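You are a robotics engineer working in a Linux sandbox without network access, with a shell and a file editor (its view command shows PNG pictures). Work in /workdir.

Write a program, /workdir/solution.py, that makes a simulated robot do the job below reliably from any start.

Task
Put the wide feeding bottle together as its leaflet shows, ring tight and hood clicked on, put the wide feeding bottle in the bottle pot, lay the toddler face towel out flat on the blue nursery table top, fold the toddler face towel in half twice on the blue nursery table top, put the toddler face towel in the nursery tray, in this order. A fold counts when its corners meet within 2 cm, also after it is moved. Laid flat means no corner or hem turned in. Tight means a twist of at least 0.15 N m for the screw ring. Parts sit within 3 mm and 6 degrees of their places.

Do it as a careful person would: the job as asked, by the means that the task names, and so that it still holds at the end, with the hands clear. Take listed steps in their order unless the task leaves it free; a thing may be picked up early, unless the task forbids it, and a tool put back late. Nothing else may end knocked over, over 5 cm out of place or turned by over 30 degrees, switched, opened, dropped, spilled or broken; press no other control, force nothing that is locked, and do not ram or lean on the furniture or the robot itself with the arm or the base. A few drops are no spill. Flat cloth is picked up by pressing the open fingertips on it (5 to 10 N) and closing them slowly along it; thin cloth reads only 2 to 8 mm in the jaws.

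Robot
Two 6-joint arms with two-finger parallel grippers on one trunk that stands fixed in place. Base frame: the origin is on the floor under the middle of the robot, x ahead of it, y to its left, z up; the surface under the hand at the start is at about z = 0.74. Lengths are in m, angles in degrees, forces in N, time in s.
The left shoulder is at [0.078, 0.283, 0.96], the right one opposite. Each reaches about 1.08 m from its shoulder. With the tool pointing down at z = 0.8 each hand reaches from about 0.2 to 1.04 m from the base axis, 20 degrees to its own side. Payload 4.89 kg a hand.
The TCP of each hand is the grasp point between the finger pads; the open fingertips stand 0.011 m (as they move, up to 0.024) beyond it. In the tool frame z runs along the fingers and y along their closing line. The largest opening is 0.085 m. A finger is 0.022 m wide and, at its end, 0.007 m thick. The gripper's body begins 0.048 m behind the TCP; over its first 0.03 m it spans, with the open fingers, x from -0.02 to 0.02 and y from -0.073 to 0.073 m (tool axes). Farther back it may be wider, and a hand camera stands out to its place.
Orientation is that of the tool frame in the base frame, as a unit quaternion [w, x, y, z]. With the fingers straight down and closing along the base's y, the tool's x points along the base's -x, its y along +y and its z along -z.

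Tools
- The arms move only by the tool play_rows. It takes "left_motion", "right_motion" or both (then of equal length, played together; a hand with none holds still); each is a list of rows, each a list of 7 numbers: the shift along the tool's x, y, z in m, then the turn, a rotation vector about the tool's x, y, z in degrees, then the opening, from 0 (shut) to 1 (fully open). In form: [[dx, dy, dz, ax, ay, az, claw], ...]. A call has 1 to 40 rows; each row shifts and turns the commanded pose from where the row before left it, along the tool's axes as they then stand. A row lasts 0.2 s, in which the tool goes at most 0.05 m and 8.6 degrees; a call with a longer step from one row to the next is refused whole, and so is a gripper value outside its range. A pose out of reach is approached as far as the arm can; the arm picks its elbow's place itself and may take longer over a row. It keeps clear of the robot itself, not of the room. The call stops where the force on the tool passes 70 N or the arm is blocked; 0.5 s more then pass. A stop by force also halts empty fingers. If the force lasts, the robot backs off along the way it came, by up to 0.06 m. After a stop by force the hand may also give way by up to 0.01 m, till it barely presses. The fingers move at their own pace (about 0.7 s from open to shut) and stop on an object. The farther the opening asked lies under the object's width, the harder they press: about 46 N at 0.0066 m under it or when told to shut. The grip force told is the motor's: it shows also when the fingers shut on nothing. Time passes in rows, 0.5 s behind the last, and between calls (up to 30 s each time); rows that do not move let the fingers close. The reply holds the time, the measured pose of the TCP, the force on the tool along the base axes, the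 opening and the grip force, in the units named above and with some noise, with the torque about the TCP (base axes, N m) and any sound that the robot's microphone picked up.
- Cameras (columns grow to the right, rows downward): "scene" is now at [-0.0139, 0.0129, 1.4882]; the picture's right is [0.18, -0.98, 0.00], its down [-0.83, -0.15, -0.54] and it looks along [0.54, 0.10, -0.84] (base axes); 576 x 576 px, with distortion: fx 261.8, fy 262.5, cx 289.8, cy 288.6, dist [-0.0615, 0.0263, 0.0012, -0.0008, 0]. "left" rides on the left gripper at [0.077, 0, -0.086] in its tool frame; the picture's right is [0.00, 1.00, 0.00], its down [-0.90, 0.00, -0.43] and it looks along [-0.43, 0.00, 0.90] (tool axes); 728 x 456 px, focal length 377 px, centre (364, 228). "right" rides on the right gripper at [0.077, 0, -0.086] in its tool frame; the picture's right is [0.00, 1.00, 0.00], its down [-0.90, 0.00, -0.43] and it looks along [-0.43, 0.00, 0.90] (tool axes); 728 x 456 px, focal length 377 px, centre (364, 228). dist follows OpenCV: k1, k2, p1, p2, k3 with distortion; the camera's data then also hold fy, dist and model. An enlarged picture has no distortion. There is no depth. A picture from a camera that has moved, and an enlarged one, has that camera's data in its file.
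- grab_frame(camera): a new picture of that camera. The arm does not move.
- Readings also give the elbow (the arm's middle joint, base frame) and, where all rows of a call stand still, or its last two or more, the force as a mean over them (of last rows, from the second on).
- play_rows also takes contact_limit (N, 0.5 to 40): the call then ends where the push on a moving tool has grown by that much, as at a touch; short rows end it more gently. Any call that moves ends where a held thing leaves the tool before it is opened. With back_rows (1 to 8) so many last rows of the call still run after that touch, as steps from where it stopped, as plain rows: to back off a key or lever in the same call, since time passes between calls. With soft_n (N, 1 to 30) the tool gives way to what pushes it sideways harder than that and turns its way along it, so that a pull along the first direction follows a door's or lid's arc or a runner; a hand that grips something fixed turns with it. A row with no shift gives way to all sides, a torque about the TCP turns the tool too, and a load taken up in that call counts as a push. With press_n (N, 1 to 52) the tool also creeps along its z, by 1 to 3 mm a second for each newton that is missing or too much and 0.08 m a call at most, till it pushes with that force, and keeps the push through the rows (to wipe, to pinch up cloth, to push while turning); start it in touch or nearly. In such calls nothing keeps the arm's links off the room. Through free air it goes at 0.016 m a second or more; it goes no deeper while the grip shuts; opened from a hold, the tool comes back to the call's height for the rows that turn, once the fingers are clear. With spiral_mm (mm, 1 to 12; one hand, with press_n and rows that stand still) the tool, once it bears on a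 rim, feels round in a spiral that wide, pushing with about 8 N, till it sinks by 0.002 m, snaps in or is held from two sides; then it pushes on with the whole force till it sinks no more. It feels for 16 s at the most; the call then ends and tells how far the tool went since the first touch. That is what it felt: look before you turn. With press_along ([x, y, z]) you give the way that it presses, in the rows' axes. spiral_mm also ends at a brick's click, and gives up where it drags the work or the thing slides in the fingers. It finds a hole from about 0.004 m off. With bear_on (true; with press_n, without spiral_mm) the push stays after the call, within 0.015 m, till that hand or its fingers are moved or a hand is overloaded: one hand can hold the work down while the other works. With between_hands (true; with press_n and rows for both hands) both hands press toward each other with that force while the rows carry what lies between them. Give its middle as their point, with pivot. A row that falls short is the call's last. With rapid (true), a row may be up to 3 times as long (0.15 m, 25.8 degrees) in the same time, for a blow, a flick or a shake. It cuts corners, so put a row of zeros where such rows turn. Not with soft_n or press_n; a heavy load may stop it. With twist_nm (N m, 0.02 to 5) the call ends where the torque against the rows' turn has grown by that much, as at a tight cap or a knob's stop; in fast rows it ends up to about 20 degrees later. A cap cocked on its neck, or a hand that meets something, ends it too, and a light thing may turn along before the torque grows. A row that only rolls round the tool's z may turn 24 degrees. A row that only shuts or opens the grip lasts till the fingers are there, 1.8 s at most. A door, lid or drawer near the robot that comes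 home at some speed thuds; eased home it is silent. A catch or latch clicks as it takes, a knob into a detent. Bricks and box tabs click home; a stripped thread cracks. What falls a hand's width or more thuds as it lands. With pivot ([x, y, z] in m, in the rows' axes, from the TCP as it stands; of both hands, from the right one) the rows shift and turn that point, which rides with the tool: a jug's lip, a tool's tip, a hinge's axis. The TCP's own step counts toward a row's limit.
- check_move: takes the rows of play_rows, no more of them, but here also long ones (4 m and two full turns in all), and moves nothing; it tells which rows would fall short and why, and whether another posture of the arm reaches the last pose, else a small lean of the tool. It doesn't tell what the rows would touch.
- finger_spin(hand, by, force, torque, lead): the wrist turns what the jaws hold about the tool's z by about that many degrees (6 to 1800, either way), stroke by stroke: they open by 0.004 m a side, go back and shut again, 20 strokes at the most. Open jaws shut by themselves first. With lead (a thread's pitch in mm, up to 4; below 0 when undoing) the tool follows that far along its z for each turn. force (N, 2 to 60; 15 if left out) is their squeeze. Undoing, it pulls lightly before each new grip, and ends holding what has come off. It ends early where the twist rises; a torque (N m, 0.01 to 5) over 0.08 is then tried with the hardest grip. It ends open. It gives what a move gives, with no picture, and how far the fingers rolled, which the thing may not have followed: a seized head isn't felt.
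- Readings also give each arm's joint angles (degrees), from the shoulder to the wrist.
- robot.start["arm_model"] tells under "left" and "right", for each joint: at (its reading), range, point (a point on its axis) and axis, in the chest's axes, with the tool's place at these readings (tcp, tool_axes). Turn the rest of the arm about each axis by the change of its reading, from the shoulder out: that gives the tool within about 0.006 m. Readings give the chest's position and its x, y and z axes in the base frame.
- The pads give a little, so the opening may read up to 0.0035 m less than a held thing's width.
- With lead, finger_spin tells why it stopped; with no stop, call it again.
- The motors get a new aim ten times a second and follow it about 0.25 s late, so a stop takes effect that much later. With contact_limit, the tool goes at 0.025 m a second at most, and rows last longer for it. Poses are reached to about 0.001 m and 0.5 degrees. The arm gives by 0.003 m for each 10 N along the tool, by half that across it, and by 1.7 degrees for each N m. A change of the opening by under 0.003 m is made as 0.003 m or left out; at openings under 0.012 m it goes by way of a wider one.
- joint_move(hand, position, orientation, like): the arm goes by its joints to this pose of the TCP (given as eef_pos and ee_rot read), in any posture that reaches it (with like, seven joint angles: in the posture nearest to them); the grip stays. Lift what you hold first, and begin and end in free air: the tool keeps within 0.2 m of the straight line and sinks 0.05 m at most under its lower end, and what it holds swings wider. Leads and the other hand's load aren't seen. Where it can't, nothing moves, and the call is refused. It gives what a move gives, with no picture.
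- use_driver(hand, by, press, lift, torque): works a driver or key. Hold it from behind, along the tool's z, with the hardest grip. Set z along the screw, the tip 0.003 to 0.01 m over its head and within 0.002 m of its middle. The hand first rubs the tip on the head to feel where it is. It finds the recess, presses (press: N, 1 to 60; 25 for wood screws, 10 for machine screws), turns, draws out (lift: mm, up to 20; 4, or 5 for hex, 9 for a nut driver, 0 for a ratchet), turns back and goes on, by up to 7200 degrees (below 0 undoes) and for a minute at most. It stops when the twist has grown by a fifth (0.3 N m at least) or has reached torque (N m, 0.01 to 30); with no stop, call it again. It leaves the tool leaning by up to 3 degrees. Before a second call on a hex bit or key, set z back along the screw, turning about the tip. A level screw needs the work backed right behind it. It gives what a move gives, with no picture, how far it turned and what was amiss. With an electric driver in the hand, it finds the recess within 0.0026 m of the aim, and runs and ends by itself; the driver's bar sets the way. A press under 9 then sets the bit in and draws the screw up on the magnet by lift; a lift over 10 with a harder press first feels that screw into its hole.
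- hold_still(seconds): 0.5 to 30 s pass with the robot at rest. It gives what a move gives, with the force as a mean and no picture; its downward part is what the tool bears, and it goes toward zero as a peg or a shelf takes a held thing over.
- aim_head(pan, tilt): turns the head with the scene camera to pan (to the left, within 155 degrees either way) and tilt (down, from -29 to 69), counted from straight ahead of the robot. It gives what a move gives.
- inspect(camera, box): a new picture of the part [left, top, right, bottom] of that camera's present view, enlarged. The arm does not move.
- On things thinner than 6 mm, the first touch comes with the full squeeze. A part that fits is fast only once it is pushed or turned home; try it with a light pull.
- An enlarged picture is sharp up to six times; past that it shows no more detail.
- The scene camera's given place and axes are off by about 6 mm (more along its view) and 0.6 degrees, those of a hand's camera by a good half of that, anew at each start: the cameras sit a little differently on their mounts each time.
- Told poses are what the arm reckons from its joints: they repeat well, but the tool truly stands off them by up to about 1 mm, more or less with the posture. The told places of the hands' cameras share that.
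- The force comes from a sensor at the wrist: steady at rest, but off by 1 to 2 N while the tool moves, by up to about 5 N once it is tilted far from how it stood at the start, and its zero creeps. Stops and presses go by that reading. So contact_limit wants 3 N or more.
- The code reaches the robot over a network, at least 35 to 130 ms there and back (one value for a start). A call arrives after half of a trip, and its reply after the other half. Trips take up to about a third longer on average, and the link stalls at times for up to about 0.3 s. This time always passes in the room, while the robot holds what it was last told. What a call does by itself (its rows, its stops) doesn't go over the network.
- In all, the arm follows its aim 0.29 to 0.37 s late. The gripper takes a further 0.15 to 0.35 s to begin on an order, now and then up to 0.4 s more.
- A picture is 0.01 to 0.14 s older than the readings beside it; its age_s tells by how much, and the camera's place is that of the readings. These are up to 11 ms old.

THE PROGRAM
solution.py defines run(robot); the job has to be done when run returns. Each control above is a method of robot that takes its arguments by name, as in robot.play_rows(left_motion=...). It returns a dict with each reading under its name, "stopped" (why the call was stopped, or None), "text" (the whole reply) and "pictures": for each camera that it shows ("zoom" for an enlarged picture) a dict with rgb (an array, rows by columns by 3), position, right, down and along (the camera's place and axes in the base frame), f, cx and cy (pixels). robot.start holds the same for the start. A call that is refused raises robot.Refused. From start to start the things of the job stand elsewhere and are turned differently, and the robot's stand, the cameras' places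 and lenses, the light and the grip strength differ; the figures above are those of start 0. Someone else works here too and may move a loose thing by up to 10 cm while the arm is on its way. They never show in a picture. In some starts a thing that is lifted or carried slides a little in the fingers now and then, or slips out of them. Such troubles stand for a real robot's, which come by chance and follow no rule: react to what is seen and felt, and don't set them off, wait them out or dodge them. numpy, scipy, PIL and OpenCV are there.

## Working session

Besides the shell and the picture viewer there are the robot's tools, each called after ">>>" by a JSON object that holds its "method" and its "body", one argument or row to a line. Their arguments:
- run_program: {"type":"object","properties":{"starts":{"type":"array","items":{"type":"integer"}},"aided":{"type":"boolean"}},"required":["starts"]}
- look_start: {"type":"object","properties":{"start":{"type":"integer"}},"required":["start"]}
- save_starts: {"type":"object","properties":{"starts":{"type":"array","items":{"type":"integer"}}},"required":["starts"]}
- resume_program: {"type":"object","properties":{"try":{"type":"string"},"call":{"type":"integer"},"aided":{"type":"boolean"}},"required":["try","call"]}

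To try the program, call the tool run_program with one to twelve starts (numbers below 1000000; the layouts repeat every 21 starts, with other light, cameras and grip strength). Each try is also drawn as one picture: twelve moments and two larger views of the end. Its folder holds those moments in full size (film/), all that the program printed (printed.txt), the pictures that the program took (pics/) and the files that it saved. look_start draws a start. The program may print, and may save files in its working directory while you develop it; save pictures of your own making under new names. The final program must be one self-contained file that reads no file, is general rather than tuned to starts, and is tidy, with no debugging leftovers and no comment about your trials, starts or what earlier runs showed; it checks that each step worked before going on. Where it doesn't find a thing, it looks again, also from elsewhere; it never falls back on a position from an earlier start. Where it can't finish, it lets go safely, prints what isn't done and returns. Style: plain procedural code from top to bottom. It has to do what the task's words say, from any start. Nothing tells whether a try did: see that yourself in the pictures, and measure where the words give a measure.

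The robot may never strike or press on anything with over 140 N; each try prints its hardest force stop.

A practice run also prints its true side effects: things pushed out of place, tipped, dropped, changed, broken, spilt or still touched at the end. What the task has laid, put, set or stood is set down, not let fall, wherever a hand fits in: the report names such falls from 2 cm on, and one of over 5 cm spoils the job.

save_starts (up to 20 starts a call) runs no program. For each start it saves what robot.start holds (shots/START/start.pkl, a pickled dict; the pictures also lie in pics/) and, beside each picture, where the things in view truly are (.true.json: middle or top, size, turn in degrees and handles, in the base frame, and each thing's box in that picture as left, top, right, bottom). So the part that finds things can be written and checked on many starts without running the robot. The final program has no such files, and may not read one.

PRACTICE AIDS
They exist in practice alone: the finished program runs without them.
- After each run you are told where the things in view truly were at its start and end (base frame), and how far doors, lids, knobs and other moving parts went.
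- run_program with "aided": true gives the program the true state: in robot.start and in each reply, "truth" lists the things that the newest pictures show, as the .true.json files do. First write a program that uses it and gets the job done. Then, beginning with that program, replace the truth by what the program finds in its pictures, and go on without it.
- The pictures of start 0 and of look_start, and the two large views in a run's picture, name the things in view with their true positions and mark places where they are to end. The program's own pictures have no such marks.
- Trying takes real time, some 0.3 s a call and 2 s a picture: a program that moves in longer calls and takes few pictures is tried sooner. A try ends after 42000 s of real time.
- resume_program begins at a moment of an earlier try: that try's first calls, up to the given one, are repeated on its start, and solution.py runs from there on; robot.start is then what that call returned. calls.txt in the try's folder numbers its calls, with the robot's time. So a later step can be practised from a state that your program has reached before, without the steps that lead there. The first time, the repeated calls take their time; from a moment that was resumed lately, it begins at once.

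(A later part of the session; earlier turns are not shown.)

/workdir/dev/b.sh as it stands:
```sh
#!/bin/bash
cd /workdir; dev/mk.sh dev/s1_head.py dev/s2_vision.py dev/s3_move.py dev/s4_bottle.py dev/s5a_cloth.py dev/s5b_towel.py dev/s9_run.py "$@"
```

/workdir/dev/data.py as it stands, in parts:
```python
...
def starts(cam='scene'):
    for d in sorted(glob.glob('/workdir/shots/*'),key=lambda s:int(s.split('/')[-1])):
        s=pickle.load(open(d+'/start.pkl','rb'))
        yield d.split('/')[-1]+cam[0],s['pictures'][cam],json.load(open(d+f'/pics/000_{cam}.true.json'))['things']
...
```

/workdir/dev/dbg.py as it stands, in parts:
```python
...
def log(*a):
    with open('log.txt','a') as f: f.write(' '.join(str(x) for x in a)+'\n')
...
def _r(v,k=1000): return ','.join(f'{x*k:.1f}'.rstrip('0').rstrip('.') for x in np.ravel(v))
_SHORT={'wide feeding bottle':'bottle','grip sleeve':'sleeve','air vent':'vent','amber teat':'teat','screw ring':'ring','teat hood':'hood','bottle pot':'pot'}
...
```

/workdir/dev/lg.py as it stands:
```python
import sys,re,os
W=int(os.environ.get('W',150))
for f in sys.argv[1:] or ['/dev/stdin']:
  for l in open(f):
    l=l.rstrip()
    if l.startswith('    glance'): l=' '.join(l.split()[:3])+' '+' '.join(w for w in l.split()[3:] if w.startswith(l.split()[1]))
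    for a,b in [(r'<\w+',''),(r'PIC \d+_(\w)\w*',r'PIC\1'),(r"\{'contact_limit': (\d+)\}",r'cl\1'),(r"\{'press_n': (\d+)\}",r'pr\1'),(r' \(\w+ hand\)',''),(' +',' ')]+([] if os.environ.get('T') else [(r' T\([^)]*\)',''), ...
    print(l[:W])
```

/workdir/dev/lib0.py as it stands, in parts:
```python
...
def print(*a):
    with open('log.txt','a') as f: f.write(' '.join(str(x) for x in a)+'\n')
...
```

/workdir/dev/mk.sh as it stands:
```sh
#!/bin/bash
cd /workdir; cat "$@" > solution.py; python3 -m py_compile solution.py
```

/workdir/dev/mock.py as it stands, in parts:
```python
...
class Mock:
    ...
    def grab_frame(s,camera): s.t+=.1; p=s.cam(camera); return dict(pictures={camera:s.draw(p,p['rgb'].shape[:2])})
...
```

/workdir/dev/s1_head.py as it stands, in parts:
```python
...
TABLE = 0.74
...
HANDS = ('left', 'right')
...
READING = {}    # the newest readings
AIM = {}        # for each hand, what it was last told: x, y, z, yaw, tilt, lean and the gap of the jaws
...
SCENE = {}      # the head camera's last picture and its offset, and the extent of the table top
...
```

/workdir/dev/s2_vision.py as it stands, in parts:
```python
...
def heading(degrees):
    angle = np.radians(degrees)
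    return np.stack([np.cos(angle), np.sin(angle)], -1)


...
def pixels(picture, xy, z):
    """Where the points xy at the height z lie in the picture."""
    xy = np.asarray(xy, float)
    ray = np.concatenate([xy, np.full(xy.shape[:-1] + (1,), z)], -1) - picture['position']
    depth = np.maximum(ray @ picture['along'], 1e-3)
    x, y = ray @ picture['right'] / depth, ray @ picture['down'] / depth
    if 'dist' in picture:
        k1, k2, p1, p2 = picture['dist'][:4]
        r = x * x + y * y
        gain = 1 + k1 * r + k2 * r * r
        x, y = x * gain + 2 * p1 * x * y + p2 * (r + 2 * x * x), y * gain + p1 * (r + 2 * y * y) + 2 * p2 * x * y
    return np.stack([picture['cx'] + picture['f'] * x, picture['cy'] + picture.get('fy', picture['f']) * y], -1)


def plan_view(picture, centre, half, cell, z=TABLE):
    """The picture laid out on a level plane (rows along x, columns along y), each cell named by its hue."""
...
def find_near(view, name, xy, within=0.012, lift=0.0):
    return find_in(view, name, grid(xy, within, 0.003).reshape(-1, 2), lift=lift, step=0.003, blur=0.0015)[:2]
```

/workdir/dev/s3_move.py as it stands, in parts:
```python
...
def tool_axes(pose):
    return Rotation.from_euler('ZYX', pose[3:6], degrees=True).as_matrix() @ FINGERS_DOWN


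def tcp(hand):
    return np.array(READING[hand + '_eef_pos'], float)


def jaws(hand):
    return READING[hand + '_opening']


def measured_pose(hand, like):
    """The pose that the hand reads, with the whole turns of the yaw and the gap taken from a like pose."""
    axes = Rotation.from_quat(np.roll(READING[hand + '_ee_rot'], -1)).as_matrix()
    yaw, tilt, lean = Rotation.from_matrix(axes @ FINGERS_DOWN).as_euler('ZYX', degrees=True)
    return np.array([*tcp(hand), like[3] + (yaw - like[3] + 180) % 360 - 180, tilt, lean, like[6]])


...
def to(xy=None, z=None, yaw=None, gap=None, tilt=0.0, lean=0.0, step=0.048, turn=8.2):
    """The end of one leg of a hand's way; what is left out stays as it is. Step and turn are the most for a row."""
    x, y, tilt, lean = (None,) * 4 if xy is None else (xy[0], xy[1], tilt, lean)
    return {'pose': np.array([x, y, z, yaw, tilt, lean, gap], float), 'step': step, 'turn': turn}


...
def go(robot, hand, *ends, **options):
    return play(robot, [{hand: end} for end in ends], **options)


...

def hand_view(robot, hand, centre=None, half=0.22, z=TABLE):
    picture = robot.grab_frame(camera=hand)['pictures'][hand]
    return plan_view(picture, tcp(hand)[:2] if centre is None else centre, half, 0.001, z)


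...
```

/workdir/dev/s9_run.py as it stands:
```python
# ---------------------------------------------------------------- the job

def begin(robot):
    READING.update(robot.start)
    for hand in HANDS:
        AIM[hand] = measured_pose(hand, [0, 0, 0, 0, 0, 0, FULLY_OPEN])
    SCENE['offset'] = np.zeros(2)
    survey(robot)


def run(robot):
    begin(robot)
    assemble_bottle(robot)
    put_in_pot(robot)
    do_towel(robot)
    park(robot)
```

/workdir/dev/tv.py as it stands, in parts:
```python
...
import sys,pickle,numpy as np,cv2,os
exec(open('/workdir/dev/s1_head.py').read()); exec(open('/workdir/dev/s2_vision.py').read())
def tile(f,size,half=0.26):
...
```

View /tmp/a.png

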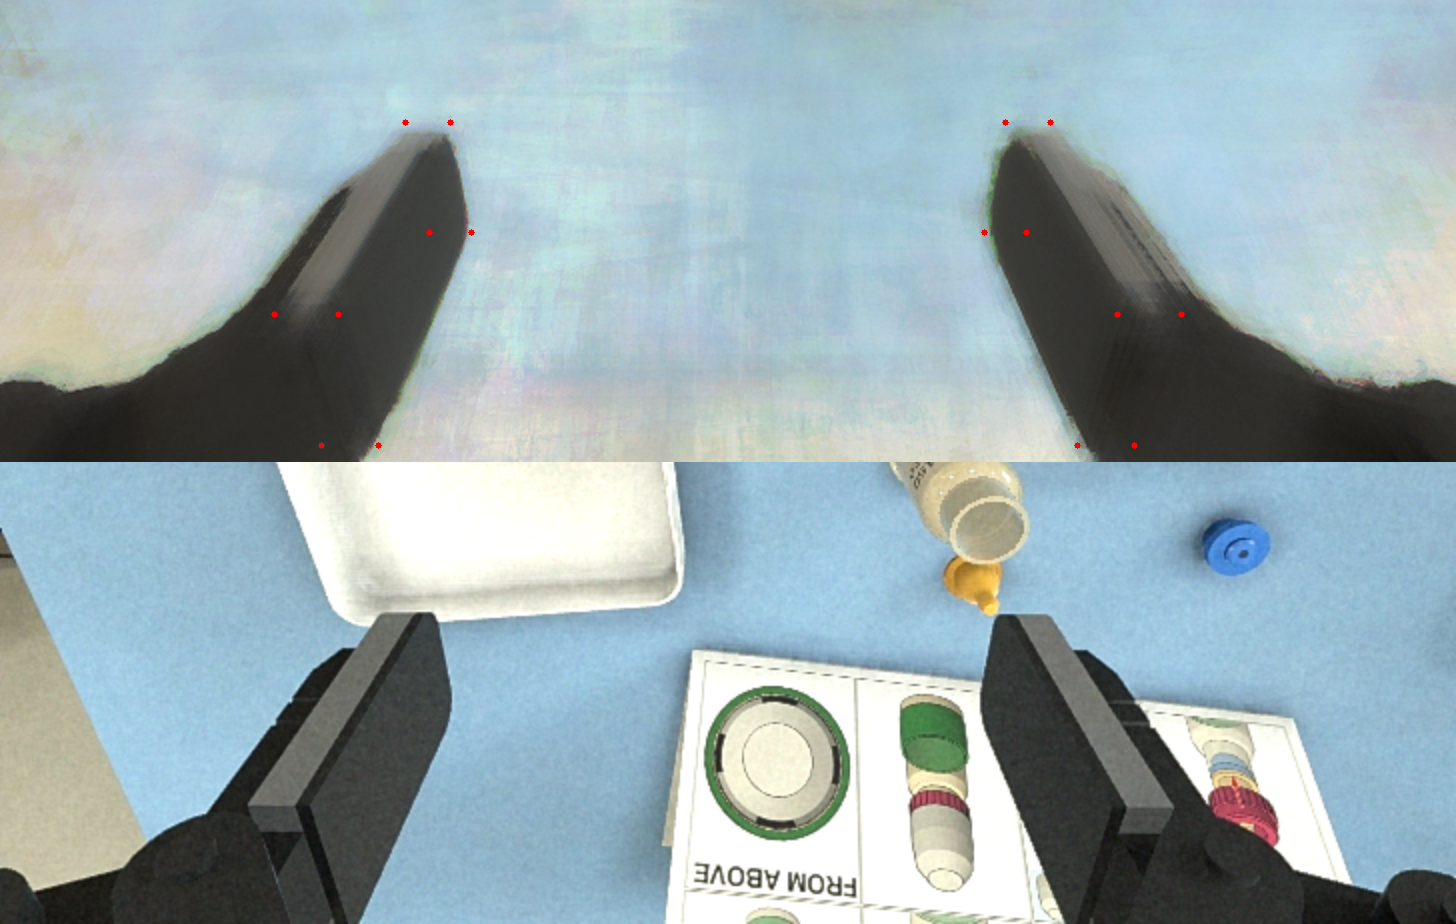

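```bash
cd /workdir; python3 - <<'E'
p='dev/s3_move.py'; s=open(p).read()
s=s.replace('''def hand_view(robot, hand, centre=None, half=0.22, z=TABLE):
    picture = robot.grab_frame(camera=hand)['pictures'][hand]
    return plan_view(picture, tcp(hand)[:2] if centre is None else centre, half, 0.001, z)
''','''def camera_shift(picture, hand):
    """How far a hand's camera sits off its given place, in the tool's axes, by where it shows the open finger pads."""
    edges = [((0.008, 0, 0.0105), (-0.008, 0, 0.0105), (0, -1, 0)), ((-0.011, 0, 0.005), (-0.011, 0, -0.018), (0, -1, 0)),
             ((0.011, 0.002, 0.009), (0.011, 0.006, 0.009), (0, 0, 1)), ((0.011, 0.007, 0.007), (0.011, 0.007, 0.002), (0, 1, 0))]
    rims = np.array([[np.linspace(first, last, 8) + (0, jaws(hand) / 2, 0) + way * np.array(out)
                      for first, last, out in edges] for way in (0.0007, -0.0007)]).reshape(2, -1, 3)
    axes = tool_axes(AIM[hand])
    rims = tcp(hand) + np.concatenate([rims, rims * (1, -1, 1)], 1) @ axes.T
    light = cv2.GaussianBlur(np.log(picture['rgb'].max(2) + np.float32(8)), (0, 0), 1.0)
    best = np.zeros(3)
    for step, count in ((0.001, 10), (0.00025, 5)):
        shifts = best + step * (np.indices((2 * count + 1,) * 3).reshape(3, -1).T - count)
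        points = rims - (shifts @ axes.T)[:, None, None]
        at = np.round(pixels(picture, points[..., :2], points[..., 2:])).astype(int)
        outside, inside = np.moveaxis(light[at[..., 1].clip(0, len(light) - 1), at[..., 0]], 1, 0)
        best = shifts[np.minimum(outside - inside, 0.6).sum(1).argmax()]
    return best


def hand_view(robot, hand, centre=None, half=0.22, z=TABLE):
    picture = robot.grab_frame(camera=hand)['pictures'][hand]
    picture = dict(picture, position=picture['position'] + tool_axes(AIM[hand]) @ SCENE[hand])
    return plan_view(picture, tcp(hand)[:2] if centre is None else centre, half, 0.001, z)
''')
open(p,'w').write(s)
p='dev/s2_vision.py'; s=open(p).read()
s=s.replace("ray = np.concatenate([xy, np.full(xy.shape[:-1] + (1,), z)], -1)","ray = np.concatenate([xy, np.broadcast_to(z, xy.shape[:-1] + (1,))], -1)")
open(p,'w').write(s)
p='dev/s9_run.py'; s=open(p).read()
s=s.replace("""FULLY_OPEN])
""","""FULLY_OPEN])
        SCENE[hand] = camera_shift(robot.start['pictures'][hand], hand)
""")
open(p,'w').write(s)
E
cat > /tmp/cal.py <<'E'
import pickle,glob,sys,time
sys.path.insert(0,'/workdir/dev'); import data
for f in ('s1_head','s2_vision','s3_move'): exec(open(f'/workdir/dev/{f}.py').read())
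N={'grip sleeve':'sleeve','air vent':'vent','screw ring':'ring','bottle pot':'pot','amber teat':'teat'}
E0=[];E1=[];SH={}
for hand in HANDS:
  for name,p,tr in data.starts(hand):
    st=pickle.load(open(f'/workdir/shots/{name[:-1]}/start.pkl','rb')); READING.update(st); AIM[hand]=measured_pose(hand,[0]*7)
    t0=time.time(); sh=camera_shift(p,hand); SH[name]=sh
    e=[]
    for q in (p,dict(p,position=p['position']+tool_axes(AIM[hand])@sh)):
        v=plan_view(q,tcp(hand)[:2],0.4,0.001); es=[]
        for t in tr:
            if t['name'] in N and 'centre' in t:
                fit,xy=find_near(v,N[t['name']],np.array(t['centre'][:2]),0.015)
                if fit>0.7: es.append(xy-t['centre'][:2])
        e.append(np.mean(es,0)*1000 if es else None)
    if e[0] is not None and e[1] is not None: E0.append(e[0]);E1.append(e[1])
    print(name,(sh*1000).round(1),*[x.round(1) for x in e if x is not None],end=' | ')
print(); print(np.mean(E0,0),np.std(E0,0),np.mean(E1,0),np.std(E1,0),len(E0)); S=np.array(list(SH.values()))*1000; print(S.mean(0),S.std(0))
pickle.dump(SH,open('/tmp/sh.pkl','wb'))
E
python3 /tmp/cal.py
```

```text
0l [-4.5  1.2  6.8] [-3.5 -4. ] [-0.5  1.5] | 1l [-3.   2.8  4.8] [-1.5 -4.2] [-1.2  0.2] | 2l [-5.  -2.8  7.8] [-5.4 -2. ] [-2.5 -1. ] | 3l [1.2 1.2 3.3] [ 2.5 -5.3] [-0.2 -2.7] | 4l [-0.2 -1.2  5. ] [1. 1.] [0. 3.] | 5l [-2.3 -1.  -0.5] [-3.2  1.2] [-0.5  0.1] | 6l [-1.  -1.5 -3.3] [-3.  4.] [-1.5  2. ] | 7l [-1.  -2.3  1.8] [-2.6 -0.8] [-2.  -2.1] | 8l [ 1.2  1.  -1.5] [-1.8 -2.2] [-2.7 -2.2] | 9l [ 1.  -2.   0.8] [0.5 2.8] [-0.5  1.5] | 10l [-1.8  0.5  0.2] [-1.6 -4.3] [-0.1 -3.5] | 11l [-0.5  2.8  0.5] [-2.3 -2.7] [-1.8  0.5] | 12l [ 4.2  0.8 -9. ] [0.5 2. ] [-3.  -1.3] | 13l [-3.   1.5  3. ] [-4. -2.] [-2.2  1.7] | 14l [ 0. -4. -3.] [-1.4  6.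 ] [-0.7 -0.2] | 15l [1.5 0.5 3.8] [-1.2 -5.8] [-3.2 -3.1] | 16l [ 2.5  4.5 -1. ] [ 3.2 -5.5] [ 0.7 -1.5] | 17l [-1.   1.2  1.8] [-2.5 -1.2] [-2.   1.5] | 18l [-0.5  0.  -4. ] [-5.   4.1] [-2.7  2.5] | 19l [ 1.5  2.3 -6.2] [-1.9  3.1] [-1.3 -0.3] | 20l [-0.5 -1.8  3.8] [0.5 1.2] [-0.8  1.2] | 21l [-0.2  1.8 -1.5] [-2.  -0.5] [-2.  0.] | 22l [ 0.5 -1.   1. ] [-1.7 -1.3] [-2.7 -2. ] | 23l [-0.8 -1.2  1.2] [0.3 2.8] [0.5 2.2] | 24l [ 5.2  0.8 -0.8] [ 2.3 -0. ] [-2.5  0.7] | 25l [-1.2  0.5  2.3] [-1.5 -0.8] [-0.8  1. ] | 42l [-1.5 -1.2  0.2] [-3.   0.6] [-1.4 -0.5] | 43l [-5.5  1.   1.2] [-7.5 -4.8] [-2.5 -3. ] | 0r [ 1.5 -0.2 -2.5] [ 2.3 -2. ] [1.3 0. ] | 1r [-2.3 -0.8 -1.5] [-5.3 -0.2] [-2.3 -0.5] | 2r [ 7.  -3.8 -4.2] | 3r [ 4.5 -0.2 -2.3] [ 4.8 -3. ] [ 1.  -1.5] | 4r [4. 1. 0.] [ 1.  -1.8] [-3.  -0.8] | 5r [-3.  -3.8  3.5] [-1.7  4. ] [ 0.3 -1.5] | 6r [ 1.2 -1.5 -5. ] [ 0.3 -0.5] [-0.2  0.8] | 7r [ 3.  -2.5  1.8] | 8r [ 2.3  2.3 -1.5] [-1.2 -0.3] [-3.   2.8] | 9r [ 3.  -2.3 -2.5] [ 2.8 -2.3] [ 1.  -3.3] | 10r [2.3 2.  2.5] [ 5.3 -1.3] [ 2.3 -1.2] | 11r [-1.2 -0.5 -0.5] [-1.8 -0.5] [-0.2 -1. ] | 12r [-1.   0.5  1.5] [-1.2  1.7] [-0.5  1.5] | 13r [ 3.8  5.5 -2.5] [ 4.2 -7.8] [ 0.7 -1. ] | 14r [-0.2 -0.2  0.2] [-0.3  1.2] [-0.3  0.5] | 15r [ 3.3 -0.5  0.2] [ 2.3 -1.5] [-1.2 -2. ] | 16r [1.2 1.5 3.5] | 17r [2.3 2.  0.2] [1.3 0.2] [-1.7  2.2] | 18r [-0.8  0.8  5.2] [0.3 1.3] [-1.8 -0.4] | 19r [-2.8  1.5 -4. ] [-3.6 -3.2] [ 1.4 -0.7] | 20r [ 3.  -0.8  1.8] [4.  1.5] [0.3 0. ] | 21r [ 0.2  0.5 -4.5] [-3.2 -6. ] [-2.5 -2.5] | 22r [-4.2  2.8 -0.2] [-4.7 -3. ] [-0.3 -0.2] | 23r [-1.2 -3.8  0. ] | 24r [-1.8 -0.2  2. ] [-5.5 -4.8] [-4.2 -6.3] | 25r [ 3.3 -0.2 -3.5] [ 0. -4.] [-2.6 -3.3] | 42r [ 2.8  1.8 -7.8] [-2.  -8.5] [-1.5 -1. ] | 43r [2.  3.3 1.5] [-0.3 -2.7] [-3.  -0.3] | 
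[-0.93926282 -1.18157051] [2.80772807 3.1137963 ] [-1.17035256 -0.44983974] [1.42938523 1.86135024] 52
[ 0.3125      0.14732143 -0.00446429] [2.64670027 2.01100587 3.36058133]
```

```bash
cd /workdir; grep -n -E "^ *(99|100|101)[ .:]" runs/013_start3/calls.txt | cut -c1-120; cat > dev/x3.py <<'E'

def resume_state(robot):
    READING.update(robot.start)
    for h in HANDS: AIM[h]=measured_pose(h,[0,0,0,0,0,0,0]); SCENE[h]=np.zeros(3)
    SCENE['offset']=np.zeros(2)
def pic(robot):
    r=robot.grab_frame(camera='right')
    d={_SHORT[t['name']]:t for t in r['truth'] if t['name'] in _SHORT and 'centre' in t}; b=d['bottle']
    log('    ',*[f"{k}({_r(np.array(t['centre'])-b['centre'])}|y{(t['yaw']-b['yaw'])%360:.0f}|t{t['tilt']:.0f})" for k,t in d.items() if k in('vent','teat','ring')])
def experiment(robot):
    resume_state(robot); R='right'; AIM[R][3]=130; AIM[R][4:6]=0; total=0; pic(robot)
    plan=[(0.25,30),(0.25,90),(0.25,180),(0.25,30),(0.5,30),(0.8,30),(0.8,30)]
    for _ in range(12):
        if AIM[R][3]<-60: go(robot,R,to(gap=0.062),to(yaw=130,turn=23),to(),to(gap=0))
        y0=AIM[R][3]; st=go(robot,R,to(z=AIM[R][2]-0.002*(y0+110)/240,yaw=-110,turn=12),twist_nm=plan[0][0]); total+=y0-AIM[R][3]; log('total',total); pic(robot)
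        if st:
            if total>480 or len(plan)==1: break
            back=plan.pop(0)[1]
            if AIM[R][3]+back>190: go(robot,R,to(gap=0.062),to(yaw=190-back,turn=23),to(),to(gap=0))
            go(robot,R,to(z=AIM[R][2]+0.002*back/240,yaw=AIM[R][3]+back,turn=15)); total-=back; pic(robot)
E
dev/b.sh dev/dbg.py dev/x3.py; head -5 runs/013_start3/calls.txt | cut -c1-150; sed -n 98,104p runs/013_start3/calls.txt | cut -c1-150
```

```text
99:99 170.3 s play_rows
100:100 175.8 s play_rows
101:101 177.2 s play_rows
1 1.7 s play_rows
2 1.7 s grab_frame
3 2.8 s inspect
4 5.6 s play_rows
5 5.6 s grab_frame
98 166.2 s play_rows
99 170.3 s play_rows
100 175.8 s play_rows
101 177.2 s play_rows
102 179.7 s play_rows
103 182.3 s play_rows
104 186.4 s play_rows
```

>>> {"method": "resume_program", "body": {
  "try": "013_start3",
  "call": 100,
  "aided": true
}}

```text
start 3: the program ran to its end; ended at 220 s after 23 calls; force stops 0; side effects: feed bottle is still touched; feed ring is still touched; picture: runs/014_start3/film.png
truly, at the start (base frame, m): wide feeding bottle middle [0.548, -0.04, 0.792], turned -22.0 degrees; grip sleeve middle [0.379, 0.013, 0.756], turned -171.0 degrees; air vent middle [0.401, 0.107, 0.75], turned 40.0 degrees; amber teat middle [0.636, -0.035, 0.76], turned -139.0 degrees; screw ring middle [0.634, 0.053, 0.751], turned -6.0 degrees; teat hood middle [0.358, -0.114, 0.766], turned -170.0 degrees; bottle pot top [0.35, -0.272, 0.744], turned -108.0 degrees; toddler face towel middle [0.528, 0.325, 0.766], its own corners [[0.611, 0.353, 0.776], [0.62, 0.283, 0.748], [0.602, 0.301, 0.761], [0.463, 0.423, 0.747]], 26% lying open; blue nursery table top top [0.655, 0.0, 0.74], turned -90.0 degrees;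 nursery tray top [0.56, -0.245, 0.744], turned -87.0 degrees; nursery tray middle [0.56, -0.245, 0.757], turned -87.0 degrees; small towel basket middle [0.551, 0.349, 0.762], turned -91.0 degrees; bottle pot middle [0.35, -0.272, 0.77], turned -108.0 degrees; bottle leaflet middle [0.809, -0.04, 0.873], turned -90.0 degrees
truly, at the end (base frame, m): wide feeding bottle middle [0.549, -0.05, 0.97], turned -31.0 degrees; grip sleeve middle [0.549, -0.05, 0.945], turned 178.0 degrees; amber teat middle [0.55, -0.05, 1.047], turned -179.0 degrees; screw ring middle [0.55, -0.051, 1.022], turned -29.0 degrees; teat hood middle [0.358, -0.114, 0.766], turned -170.0 degrees; bottle pot top [0.35, -0.272, 0.744], turned -108.0 degrees; toddler face towel middle [0.528, 0.325, 0.766], its own corners [[0.611, 0.353, 0.776], [0.62, 0.283, 0.748], [0.602, 0.301, 0.761], [0.463, 0.423, 0.747]], 26% lying open; blue nursery table top top [0.655, 0.0, 0.74], turned -90.0 degrees; nursery tray top [0.56, -0.245, 0.744], turned -87.0 degrees; bottle leaflet middle [0.809, -0.04, 0.873], turned -90.0 degrees; nursery tray middle [0.56, -0.245, 0.757], turned -87.0 degrees; bottle pot middle [0.35, -0.272, 0.77], turned -108.0 degrees
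```

```bash
cd /workdir; T=1 W=170 python3 dev/lg.py runs/014_start3/log.txt | grep -v PIC
```

```text
 vent(0,0,51|y48|t1) teat(0,0,77|y238|t1) ring(0,0,57|y177|t0)
#2 177s experiment:1363 R(550.1,-50.7,1039.3) o50.0 F(-0.2,0.2,0.1) T(1,-9,-15) {'twist_nm': 0.25} row 4: the torque grew by the amount asked
total 28.55456681076521
 vent(0,0,52|y18|t6) teat(2,0,78|y209|t6) ring(0,0,56|y148|t0)
#4 178s experiment:1368 R(550.1,-50.6,1039.4) o50.0 F(-0.1,-0.6,-0.2)
 vent(0,0,51|y48|t0) teat(0,0,77|y238|t0) ring(0,0,56|y179|t0)
#6 180s experiment:1363 R(549.9,-50.9,1039.3) o50.0 F(-0.3,0.9,-0.2) T(-15,0,-27) {'twist_nm': 0.25} row 4: the torque grew by the amount asked
total 27.498330150419463
 vent(0,0,52|y20|t4) teat(1,0,79|y210|t4) ring(0,0,57|y149|t0)
#8 184s experiment:1367 R(549.9,-50.9,1039.3) o50.4 F(-0.1,0.4,0.6)
#9 185s experiment:1368 R(550.1,-50.6,1040) o50.4 F(-0.2,0.2,0.1)
 vent(0,1,51|y50|t0) teat(0,1,78|y241|t0) ring(0,1,58|y241|t0)
#11 188s experiment:1363 R(549.9,-51,1039.3) o50.4 F(-0.2,-0.2,-0.2) T(0,9,-15) {'twist_nm': 0.25} row 9: the torque grew by the amount asked
total 27.52032499672356
 vent(1,1,53|y20|t6) teat(3,1,79|y210|t6) ring(1,1,57|y150|t0)
#13 192s experiment:1367 R(550,-50.8,1039.5) o50.4 F(0.5,0.2,-0.4)
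#14 195s experiment:1368 R(550.1,-50.5,1041) o50.4 F(0.2,-0.3,0.2)
 vent(-1,0,51|y21|t0) teat(0,1,78|y212|t0) ring(0,1,58|y330|t0)
#16 201s experiment:1363 R(549.9,-50.7,1038.2) o50.4 F(-0.3,0.5,0.7) T(-8,-1,3) {'twist_nm': 0.25}
total 147.52032499672356
 vent(0,0,51|y22|t0) teat(1,1,78|y213|t0) ring(1,0,56|y31|t0)
#18 207s experiment:1362 R(550.2,-50.8,1038.3) o50.4 F(0,-0.3,0.4)
#19 211s experiment:1363 R(550.1,-50.5,1035.9) o50.4 F(0.5,0.5,1.4) T(-2,3,2) {'twist_nm': 0.25}
total 387.52032499672356
 vent(0,0,51|y22|t0) teat(1,1,77|y213|t0) ring(1,0,54|y151|t0)
#21 217s experiment:1362 R(550.2,-50.6,1036) o50.4 F(-0.1,0.1,0.2)
#22 220s experiment:1363 R(549.7,-50.8,1034.6) o50.4 F(-0.8,1.7,-0.2) T(-3,-9,-11) {'twist_nm': 0.25} row 15: the torque grew by the amount asked
total 540.5894296813574
 vent(0,-1,51|y22|t0) teat(1,0,77|y212|t0) ring(1,-1,52|y2|t0)
END wall 1170
```

```bash
cd /workdir; sed -i 's/    plan=.*/    plan=[(0.25,0),(0.2,0),(0.2,0),(0.2,0),(0.3,0),(0.3,0),(0.3,0)]/; s/            if AIM\[R\]\[3\]+back>190/            if not back: continue\n            if AIM[R][3]+back>190/' dev/x3.py; dev/b.sh dev/dbg.py dev/x3.py
```

```text
(no output)
```

>>> {"method": "resume_program", "body": {
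  "try": "013_start3",
  "call": 100,
  "aided": true
}}

```text
start 3: the program ran to its end; ended at 184 s after 15 calls; force stops 0; side effects: feed bottle is still touched; feed ring is still touched; picture: runs/015_start3/film.png
truly, at the start (base frame, m): wide feeding bottle middle [0.548, -0.04, 0.792], turned -22.0 degrees; grip sleeve middle [0.379, 0.013, 0.756], turned -171.0 degrees; air vent middle [0.401, 0.107, 0.75], turned 40.0 degrees; amber teat middle [0.636, -0.035, 0.76], turned -139.0 degrees; screw ring middle [0.634, 0.053, 0.751], turned -6.0 degrees; teat hood middle [0.358, -0.114, 0.766], turned -170.0 degrees; bottle pot top [0.35, -0.272, 0.744], turned -108.0 degrees; toddler face towel middle [0.528, 0.325, 0.766], its own corners [[0.611, 0.353, 0.776], [0.62, 0.283, 0.748], [0.602, 0.301, 0.761], [0.463, 0.423, 0.747]], 26% lying open; blue nursery table top top [0.655, 0.0, 0.74], turned -90.0 degrees; nursery tray top [0.56, -0.245, 0.744], turned -87.0 degrees; nursery tray middle [0.56, -0.245, 0.757], turned -87.0 degrees; small towel basket middle [0.551, 0.349, 0.762], turned -91.0 degrees; bottle pot middle [0.35, -0.272, 0.77], turned -108.0 degrees; bottle leaflet middle [0.809, -0.04, 0.873], turned -90.0 degrees
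truly, at the end (base frame, m): wide feeding bottle middle [0.549, -0.05, 0.97], turned -32.0 degrees; grip sleeve middle [0.548, -0.05, 0.945], turned 177.0 degrees; amber teat middle [0.551, -0.051, 1.048], turned 156.0 degrees; screw ring middle [0.549, -0.05, 1.026], turned 97.0 degrees; teat hood middle [0.358, -0.114, 0.766], turned -170.0 degrees; bottle pot top [0.35, -0.272, 0.744], turned -108.0 degrees; toddler face towel middle [0.528, 0.325, 0.766], its own corners [[0.611, 0.353, 0.776], [0.62, 0.283, 0.748], [0.602, 0.301, 0.761], [0.463, 0.423, 0.747]], 26% lying open; blue nursery table top top [0.655, 0.0, 0.74], turned -90.0 degrees; nursery tray top [0.56, -0.245, 0.744], turned -87.0 degrees; bottle leaflet middle [0.809, -0.04, 0.873], turned -90.0 degrees; nursery tray middle [0.56, -0.245, 0.757], turned -87.0 degrees; bottle pot middle [0.35, -0.272, 0.77], turned -108.0 degrees
```

```bash
cd /workdir; T=1 W=170 python3 dev/lg.py runs/015_start3/log.txt | grep -v PIC
```

```text
 teat(0,0,77|y238|t1) ring(0,0,57|y177|t0)
#2 177s experiment:1363 R(550.1,-50.7,1039.3) o50.0 F(-0.2,0.2,0.1) T(1,-9,-15) {'twist_nm': 0.25} row 4: the torque grew by the amount asked
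total 28.55456681076521
 teat(2,0,78|y209|t6) ring(0,0,56|y148|t0)
#4 178s experiment:1363 R(549.9,-50.9,1039.4) o48.8 F(0.6,-0.2,-0.9) T(-1,-13,-36) {'twist_nm': 0.2} row 3: the torque grew by the amount asked
total 34.89397549339196
 teat(3,0,78|y195|t5) ring(1,0,56|y134|t0)
#6 179s experiment:1363 R(549.8,-50.9,1039.3) o48.8 F(1.4,0.8,-0.9) T(-17,-2,-39) {'twist_nm': 0.2} row 2: the torque grew by the amount asked
total 37.245089611269464
 teat(2,0,79|y193|t5) ring(0,0,57|y132|t0)
#8 180s experiment:1363 R(549.3,-50.9,1038.7) o48.8 F(1.3,0,1.7) T(8,38,-33) {'twist_nm': 0.2} row 2: the torque grew by the amount asked
total 39.027359074085496
 teat(2,0,79|y191|t5) ring(0,0,57|y131|t0)
#10 182s experiment:1363 R(549.1,-50.7,1038.6) o48.8 F(-0.5,0.7,0.7) T(-5,4,-40) {'twist_nm': 0.3} row 2: the torque grew by the amount asked
total 42.59234499463463
 teat(2,0,78|y193|t5) ring(0,0,57|y134|t0)
#12 183s experiment:1363 R(548.9,-50.8,1038.5) o48.8 F(0.3,0.8,0.4) T(-20,-2,-41) {'twist_nm': 0.3} row 2: the torque grew by the amount asked
total 45.26751025920521
 teat(2,0,78|y191|t5) ring(0,0,56|y132|t0)
#14 184s experiment:1363 R(548.8,-50.7,1038.4) o48.8 F(-0.2,0.6,-0.4) T(12,5,-41) {'twist_nm': 0.3} row 2: the torque grew by the amount asked
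total 48.27496020147436
 teat(2,-1,78|y188|t5) ring(0,0,56|y129|t0)
END wall 125
```

```bash
cd /workdir; for s in 0 3 6 9 13 18; do echo -n "$s: "; grep -E "close_on:5[0-9]+<fetch" runs/013_start$s/log.txt | grep -v PIC | sed -E 's/.*close_on:([0-9]+)<fetch<([a-z_]*) R\(([^)]*)\) o([0-9.]*).*/\1 \2 \3 \4/' | awk '$4<45 && $2=="centre_bottle"{printf "%s o%s; ", $3,$4}'; echo; done; python3 - <<'E'
import cv2,numpy as np
a=[cv2.imread(f) for f in ('/workdir/runs/013_start3/078_r_close_on_fetch.jpg','/workdir/runs/013_start3/069_r_bring_over_bottle_mount_on_neck.jpg','/workdir/runs/013_start3/026_r_close_on_fetch.jpg','/workdir/runs/013_start3/018_r_close_on_fetch.jpg','/workdir/runs/013_start3/086_r_close_on_fetch.jpg') if cv2.imread(f) is not None]
cv2.imwrite('/tmp/a.png',np.hstack([cv2.resize(np.clip(i[170:456,264:464]*1.5,0,255).astype(np.uint8),None,fx=2,fy=2,interpolation=cv2.INTER_CUBIC) for i in a]))
E
ls runs/013_start3/0[0-8]*close_on_fetch.jpg | sed 's/.*\///' | tr '\n' ' '
```

```text
0: 363.8,300.3,850.6 o35.6; 363.8,300.3,850.7 o35.6; 364.6,302.1,849.9 o35.6; 364.6,302.1,850.1 o35.6; 365.1,302,854 o35.6; 365.2,302.1,854.2 o35.6; 
3: 349.3,320.9,850.4 o35.2; 349.3,320.8,850 o35.2; 352.8,321.7,849.8 o35.2; 352.8,321.6,849.9 o35.2; 359,322.5,854.1 o35.2; 358.9,322.5,854.3 o35.2; 
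6: 651.9,49.8,850.4 o34.8; 652.1,49.8,850.5 o34.8; 652.8,51.8,849.8 o35.2; 652.8,51.7,849.8 o35.2; 652.1,53.1,853.9 o35.2; 652.3,53.1,854.1 o35.2; 
9: 696.1,-100.7,849.8 o34.8; 696.1,-100.8,850 o34.8; 698,-99.7,849.6 o34.8; 698,-99.7,849.7 o34.8; 699.3,-97.5,854.5 o35.6; 699.3,-97.5,854.6 o35.6; 
13: 441.6,279.5,850 o35.6; 441.6,279.5,850.1 o35.6; 443.7,274.2,850.2 o35.3; 443.8,274.2,850.3 o35.3; 447,268.8,854.5 o35.3; 446.9,268.8,854.9 o35.3; 
18: 525.5,-212.2,850.5 o34.8; 525.6,-212.2,850.6 o34.8; 526.1,-214.7,850.3 o34.8; 525.9,-214.7,850.3 o34.8; 527.2,-213.9,854 o34.8; 526.9,-213.9,854.1 o35.3; 
018_r_close_on_fetch.jpg 026_r_close_on_fetch.jpg 043_r_close_on_fetch.jpg 051_r_close_on_fetch.jpg 064_r_close_on_fetch.jpg 078_r_close_on_fetch.jpg 086_r_close_on_fetch.jpg 
```

View /tmp/a.png

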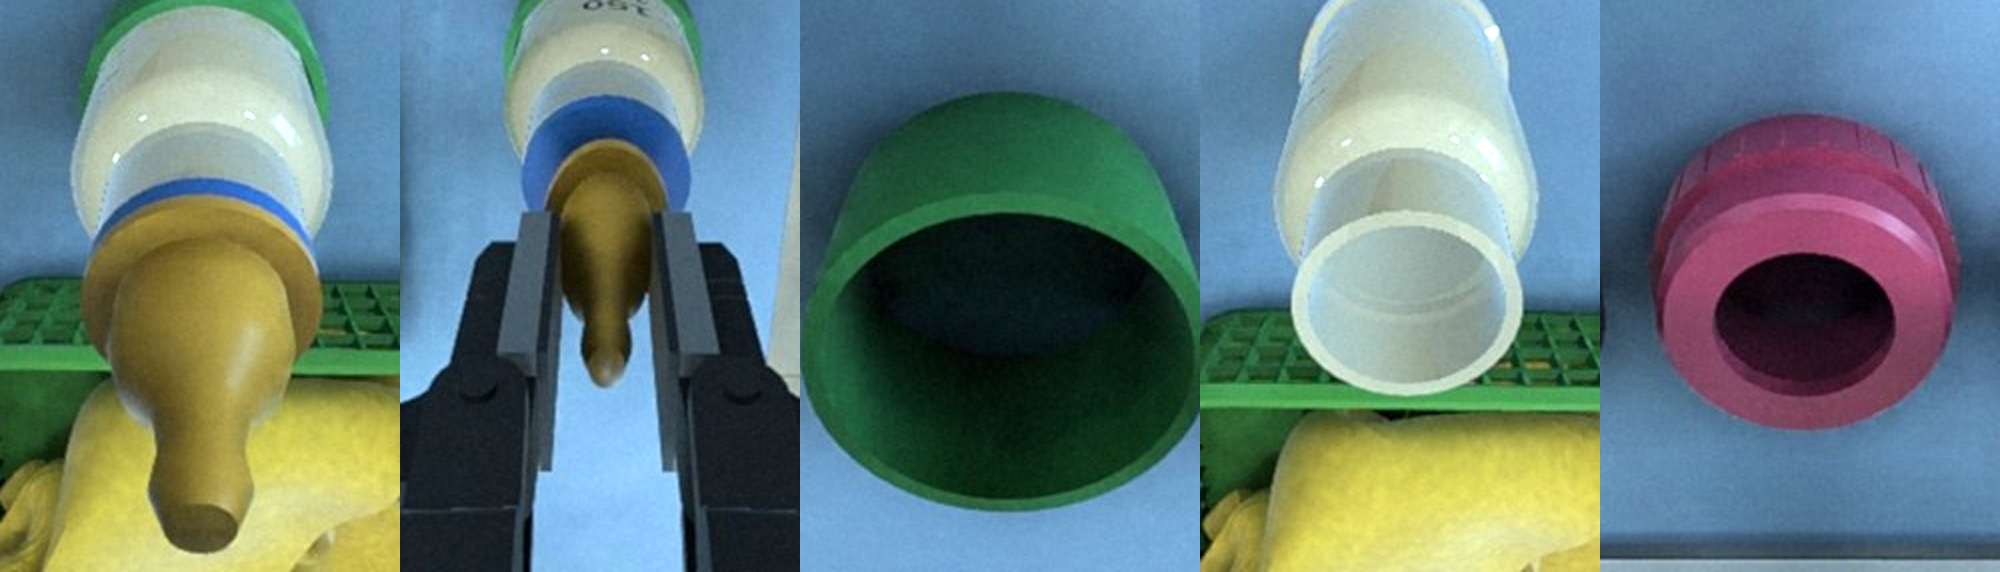

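```bash
cd /workdir; python3 - <<'E'
s=open('dev/x3.py').read()
s=s[:s.index('def experiment')]+'''def experiment(robot):
    resume_state(robot); R='right'; AIM[R][3]=130; AIM[R][4:6]=0; total=200; pic(robot); press={}
    for _ in range(8):
        if AIM[R][3]<-60: go(robot,R,to(gap=0.062),to(yaw=130,turn=23),to(),to(gap=0))
        y0=AIM[R][3]; st=go(robot,R,to(z=AIM[R][2]-0.002*(y0+110)/240,yaw=-110,turn=12),twist_nm=0.25); total+=y0-AIM[R][3]; log('total',total); pic(robot)
        if total>400: break
        if st:
            back=total+50
            go(robot,R,to(gap=0.062),to(yaw=170-back,turn=23),to(),to(gap=0))
            go(robot,R,to(z=AIM[R][2]+0.003*back/360+0.001,yaw=170,turn=20),to()); pic(robot)
            c=AIM[R][:2].copy()
            go(robot,R,*[to(c+0.002*heading(a)) for a in range(0,721,45)],to(c),to()); pic(robot)
            go(robot,R,to(),to(),to(),to(yaw=130,turn=10),press_n=5); pic(robot); total=40
            AIM[R][2]=tcp(R)[2]
'''
open('dev/x3.py','w').write(s)
E
sed -i "s/; b=d\['bottle'\]/; b=d.get('bottle') or d['ring']/" dev/x3.py; dev/b.sh dev/dbg.py dev/x3.py
```

```text
(no output)
```

>>> {"method": "resume_program", "body": {
  "try": "013_start3",
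  "call": 100,
  "aided": true
}}

```text
start 3: the program ran to its end; ended at 228 s after 24 calls; force stops 0; side effects: feed bottle is still touched; feed ring is still touched; picture: runs/016_start3/film.png
truly, at the start (base frame, m): wide feeding bottle middle [0.548, -0.04, 0.792], turned -22.0 degrees; grip sleeve middle [0.379, 0.013, 0.756], turned -171.0 degrees; air vent middle [0.401, 0.107, 0.75], turned 40.0 degrees; amber teat middle [0.636, -0.035, 0.76], turned -139.0 degrees; screw ring middle [0.634, 0.053, 0.751], turned -6.0 degrees; teat hood middle [0.358, -0.114, 0.766], turned -170.0 degrees; bottle pot top [0.35, -0.272, 0.744], turned -108.0 degrees; toddler face towel middle [0.528, 0.325, 0.766], its own corners [[0.611, 0.353, 0.776], [0.62, 0.283, 0.748], [0.602, 0.301, 0.761], [0.463, 0.423, 0.747]], 26% lying open; blue nursery table top top [0.655, 0.0, 0.74], turned -90.0 degrees; nursery tray top [0.56, -0.245, 0.744], turned -87.0 degrees; nursery tray middle [0.56, -0.245, 0.757], turned -87.0 degrees; small towel basket middle [0.551, 0.349, 0.762], turned -91.0 degrees; bottle pot middle [0.35, -0.272, 0.77], turned -108.0 degrees; bottle leaflet middle [0.809, -0.04, 0.873], turned -90.0 degrees
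truly, at the end (base frame, m): wide feeding bottle middle [0.549, -0.051, 0.969], turned -25.0 degrees; grip sleeve middle [0.549, -0.051, 0.944], turned -176.0 degrees; amber teat middle [0.55, -0.05, 1.047], turned 177.0 degrees; screw ring middle [0.55, -0.05, 1.024], turned -67.0 degrees; teat hood middle [0.358, -0.114, 0.766], turned -170.0 degrees; bottle pot top [0.35, -0.272, 0.744], turned -108.0 degrees; toddler face towel middle [0.528, 0.325, 0.766], its own corners [[0.611, 0.353, 0.776], [0.62, 0.283, 0.748], [0.602, 0.301, 0.761], [0.463, 0.423, 0.747]], 26% lying open; blue nursery table top top [0.655, 0.0, 0.74], turned -90.0 degrees; nursery tray top [0.56, -0.245, 0.744], turned -87.0 degrees; bottle leaflet middle [0.809, -0.04, 0.873], turned -90.0 degrees; nursery tray middle [0.56, -0.245, 0.757], turned -87.0 degrees; bottle pot middle [0.35, -0.272, 0.77], turned -108.0 degrees
```

```bash
cd /workdir; T=1 W=170 python3 dev/lg.py runs/016_start3/log.txt | grep -v PIC
```

```text
 teat(0,0,77|y238|t1) ring(0,0,57|y177|t0)
#2 177s experiment:1362 R(550.1,-50.7,1039.2) o50.0 F(0,0.2,-0.2) T(3,8,-15) {'twist_nm': 0.25} row 4: the torque grew by the amount asked
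total 228.87719330935687
 teat(2,0,78|y209|t6) ring(0,0,56|y148|t0)
#4 183s experiment:1366 R(550.1,-50.6,1039.5) o50.0 F(0,0.6,-0.1)
#5 186s experiment:1367 R(550.1,-50.1,1042) o50.0 F(0.1,-0.1,-0.3)
 teat(0,0,77|y241|t0) ring(0,0,59|y67|t0)
#7 191s experiment:1369 R(550.3,-50.5,1042) o50.0 F(-0.4,0.7,-0.4)
 teat(0,-1,77|y239|t0) ring(0,-1,59|y67|t1)
#9 193s experiment:1370 R(550.4,-50.6,1039.9) o50.0 F(-0.5,0.3,5) T(-10,17,3) pr5
 teat(1,0,77|y239|t0) ring(0,0,58|y27|t0)
#11 198s experiment:1362 R(550.3,-50.4,1038.4) o50.0 F(-0.3,0,1.1) T(7,4,-25) {'twist_nm': 0.25} row 18: the torque grew by the amount asked
total 238.65175578633426
 teat(1,-1,78|y201|t5) ring(0,1,56|y188|t0)
#13 201s experiment:1366 R(550.2,-50.6,1038.3) o49.2 F(-0.6,0.1,0.2)
#14 205s experiment:1367 R(550.5,-50.5,1041.2) o49.2 F(0.1,-0.2,-0.5)
 teat(0,1,78|y202|t0) ring(0,1,60|y118|t0)
#16 210s experiment:1369 R(550.4,-50.3,1041) o49.2 F(0.3,0.6,-0.3)
 teat(0,1,78|y202|t0) ring(0,1,60|y118|t0)
#18 212s experiment:1370 R(550.4,-50.4,1039.1) o49.2 F(-0.1,-0.7,4.7) T(-4,13,3) pr5
 teat(0,1,77|y202|t0) ring(0,1,58|y78|t0)
#20 217s experiment:1362 R(550.5,-50.5,1037.4) o49.2 F(-1.1,-0.6,5.4) T(1,0,2) {'twist_nm': 0.25}
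total 280.0
 teat(0,1,77|y202|t0) ring(0,1,56|y198|t0)
#22 223s experiment:1361 R(550.3,-50.4,1035.1) o49.2 F(0.4,-0.2,0.4)
#23 228s experiment:1362 R(550,-50.4,1033.2) o49.2 F(1.4,0.5,-0.2) T(-3,-5,4) {'twist_nm': 0.25}
total 520.0
 teat(1,1,78|y202|t1) ring(1,1,55|y318|t1)
END wall 462
```

```bash
cd /workdir; python3 - <<'E'
s=open('dev/x3.py').read()
s=s[:s.index('def experiment')]+'''def experiment(robot):
    resume_state(robot); R='right'; AIM[R][3]=130; AIM[R][4:6]=0; total=200
    for _ in range(8):
        if AIM[R][3]<-60: go(robot,R,to(gap=0.062),to(yaw=130,turn=23),to(),to(gap=0))
        y0=AIM[R][3]; st=go(robot,R,to(z=AIM[R][2]-0.002*(y0+110)/240,yaw=-110,turn=12),twist_nm=0.25); total+=y0-AIM[R][3]; log('total',total); pic(robot)
        if total>400: break
        if st:
            y0=AIM[R][3]
            go(robot,R,to(yaw=y0-30,turn=12),twist_nm=0.2); pic(robot)
            go(robot,R,to(z=AIM[R][2]+0.0005,yaw=y0+60,turn=23),to()); pic(robot); total-=60
'''
open('dev/x3.py','w').write(s)
E
dev/b.sh dev/dbg.py dev/x3.py
```

```text
(no output)
```

>>> {"method": "resume_program", "body": {
  "try": "013_start3",
  "call": 100,
  "aided": true
}}

```text
start 3: the program ran to its end; ended at 213 s after 48 calls; force stops 0; side effects: feed bottle is still touched; feed ring is still touched; picture: runs/017_start3/film.png
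truly, at the start (base frame, m): wide feeding bottle middle [0.548, -0.04, 0.792], turned -22.0 degrees; grip sleeve middle [0.379, 0.013, 0.756], turned -171.0 degrees; air vent middle [0.401, 0.107, 0.75], turned 40.0 degrees; amber teat middle [0.636, -0.035, 0.76], turned -139.0 degrees; screw ring middle [0.634, 0.053, 0.751], turned -6.0 degrees; teat hood middle [0.358, -0.114, 0.766], turned -170.0 degrees; bottle pot top [0.35, -0.272, 0.744], turned -108.0 degrees; toddler face towel middle [0.528, 0.325, 0.766], its own corners [[0.611, 0.353, 0.776], [0.62, 0.283, 0.748], [0.602, 0.301, 0.761], [0.463, 0.423, 0.747]], 26% lying open; blue nursery table top top [0.655, 0.0, 0.74], turned -90.0 degrees; nursery tray top [0.56, -0.245, 0.744], turned -87.0 degrees; nursery tray middle [0.56, -0.245, 0.757], turned -87.0 degrees; small towel basket middle [0.551, 0.349, 0.762], turned -91.0 degrees; bottle pot middle [0.35, -0.272, 0.77], turned -108.0 degrees; bottle leaflet middle [0.809, -0.04, 0.873], turned -90.0 degrees
truly, at the end (base frame, m): wide feeding bottle middle [0.549, -0.051, 0.968], turned -32.0 degrees; grip sleeve middle [0.549, -0.051, 0.943], turned 178.0 degrees; amber teat middle [0.549, -0.051, 1.045], turned -147.0 degrees; screw ring middle [0.549, -0.051, 1.025], turned 176.0 degrees; teat hood middle [0.358, -0.114, 0.766], turned -170.0 degrees; bottle pot top [0.35, -0.272, 0.744], turned -108.0 degrees; toddler face towel middle [0.528, 0.325, 0.766], its own corners [[0.611, 0.353, 0.776], [0.62, 0.283, 0.748], [0.602, 0.301, 0.761], [0.463, 0.423, 0.747]], 26% lying open; blue nursery table top top [0.655, 0.0, 0.74], turned -90.0 degrees; nursery tray top [0.56, -0.245, 0.744], turned -87.0 degrees; bottle leaflet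 middle [0.809, -0.04, 0.873], turned -90.0 degrees; nursery tray middle [0.56, -0.245, 0.757], turned -87.0 degrees; bottle pot middle [0.35, -0.272, 0.77], turned -108.0 degrees
```

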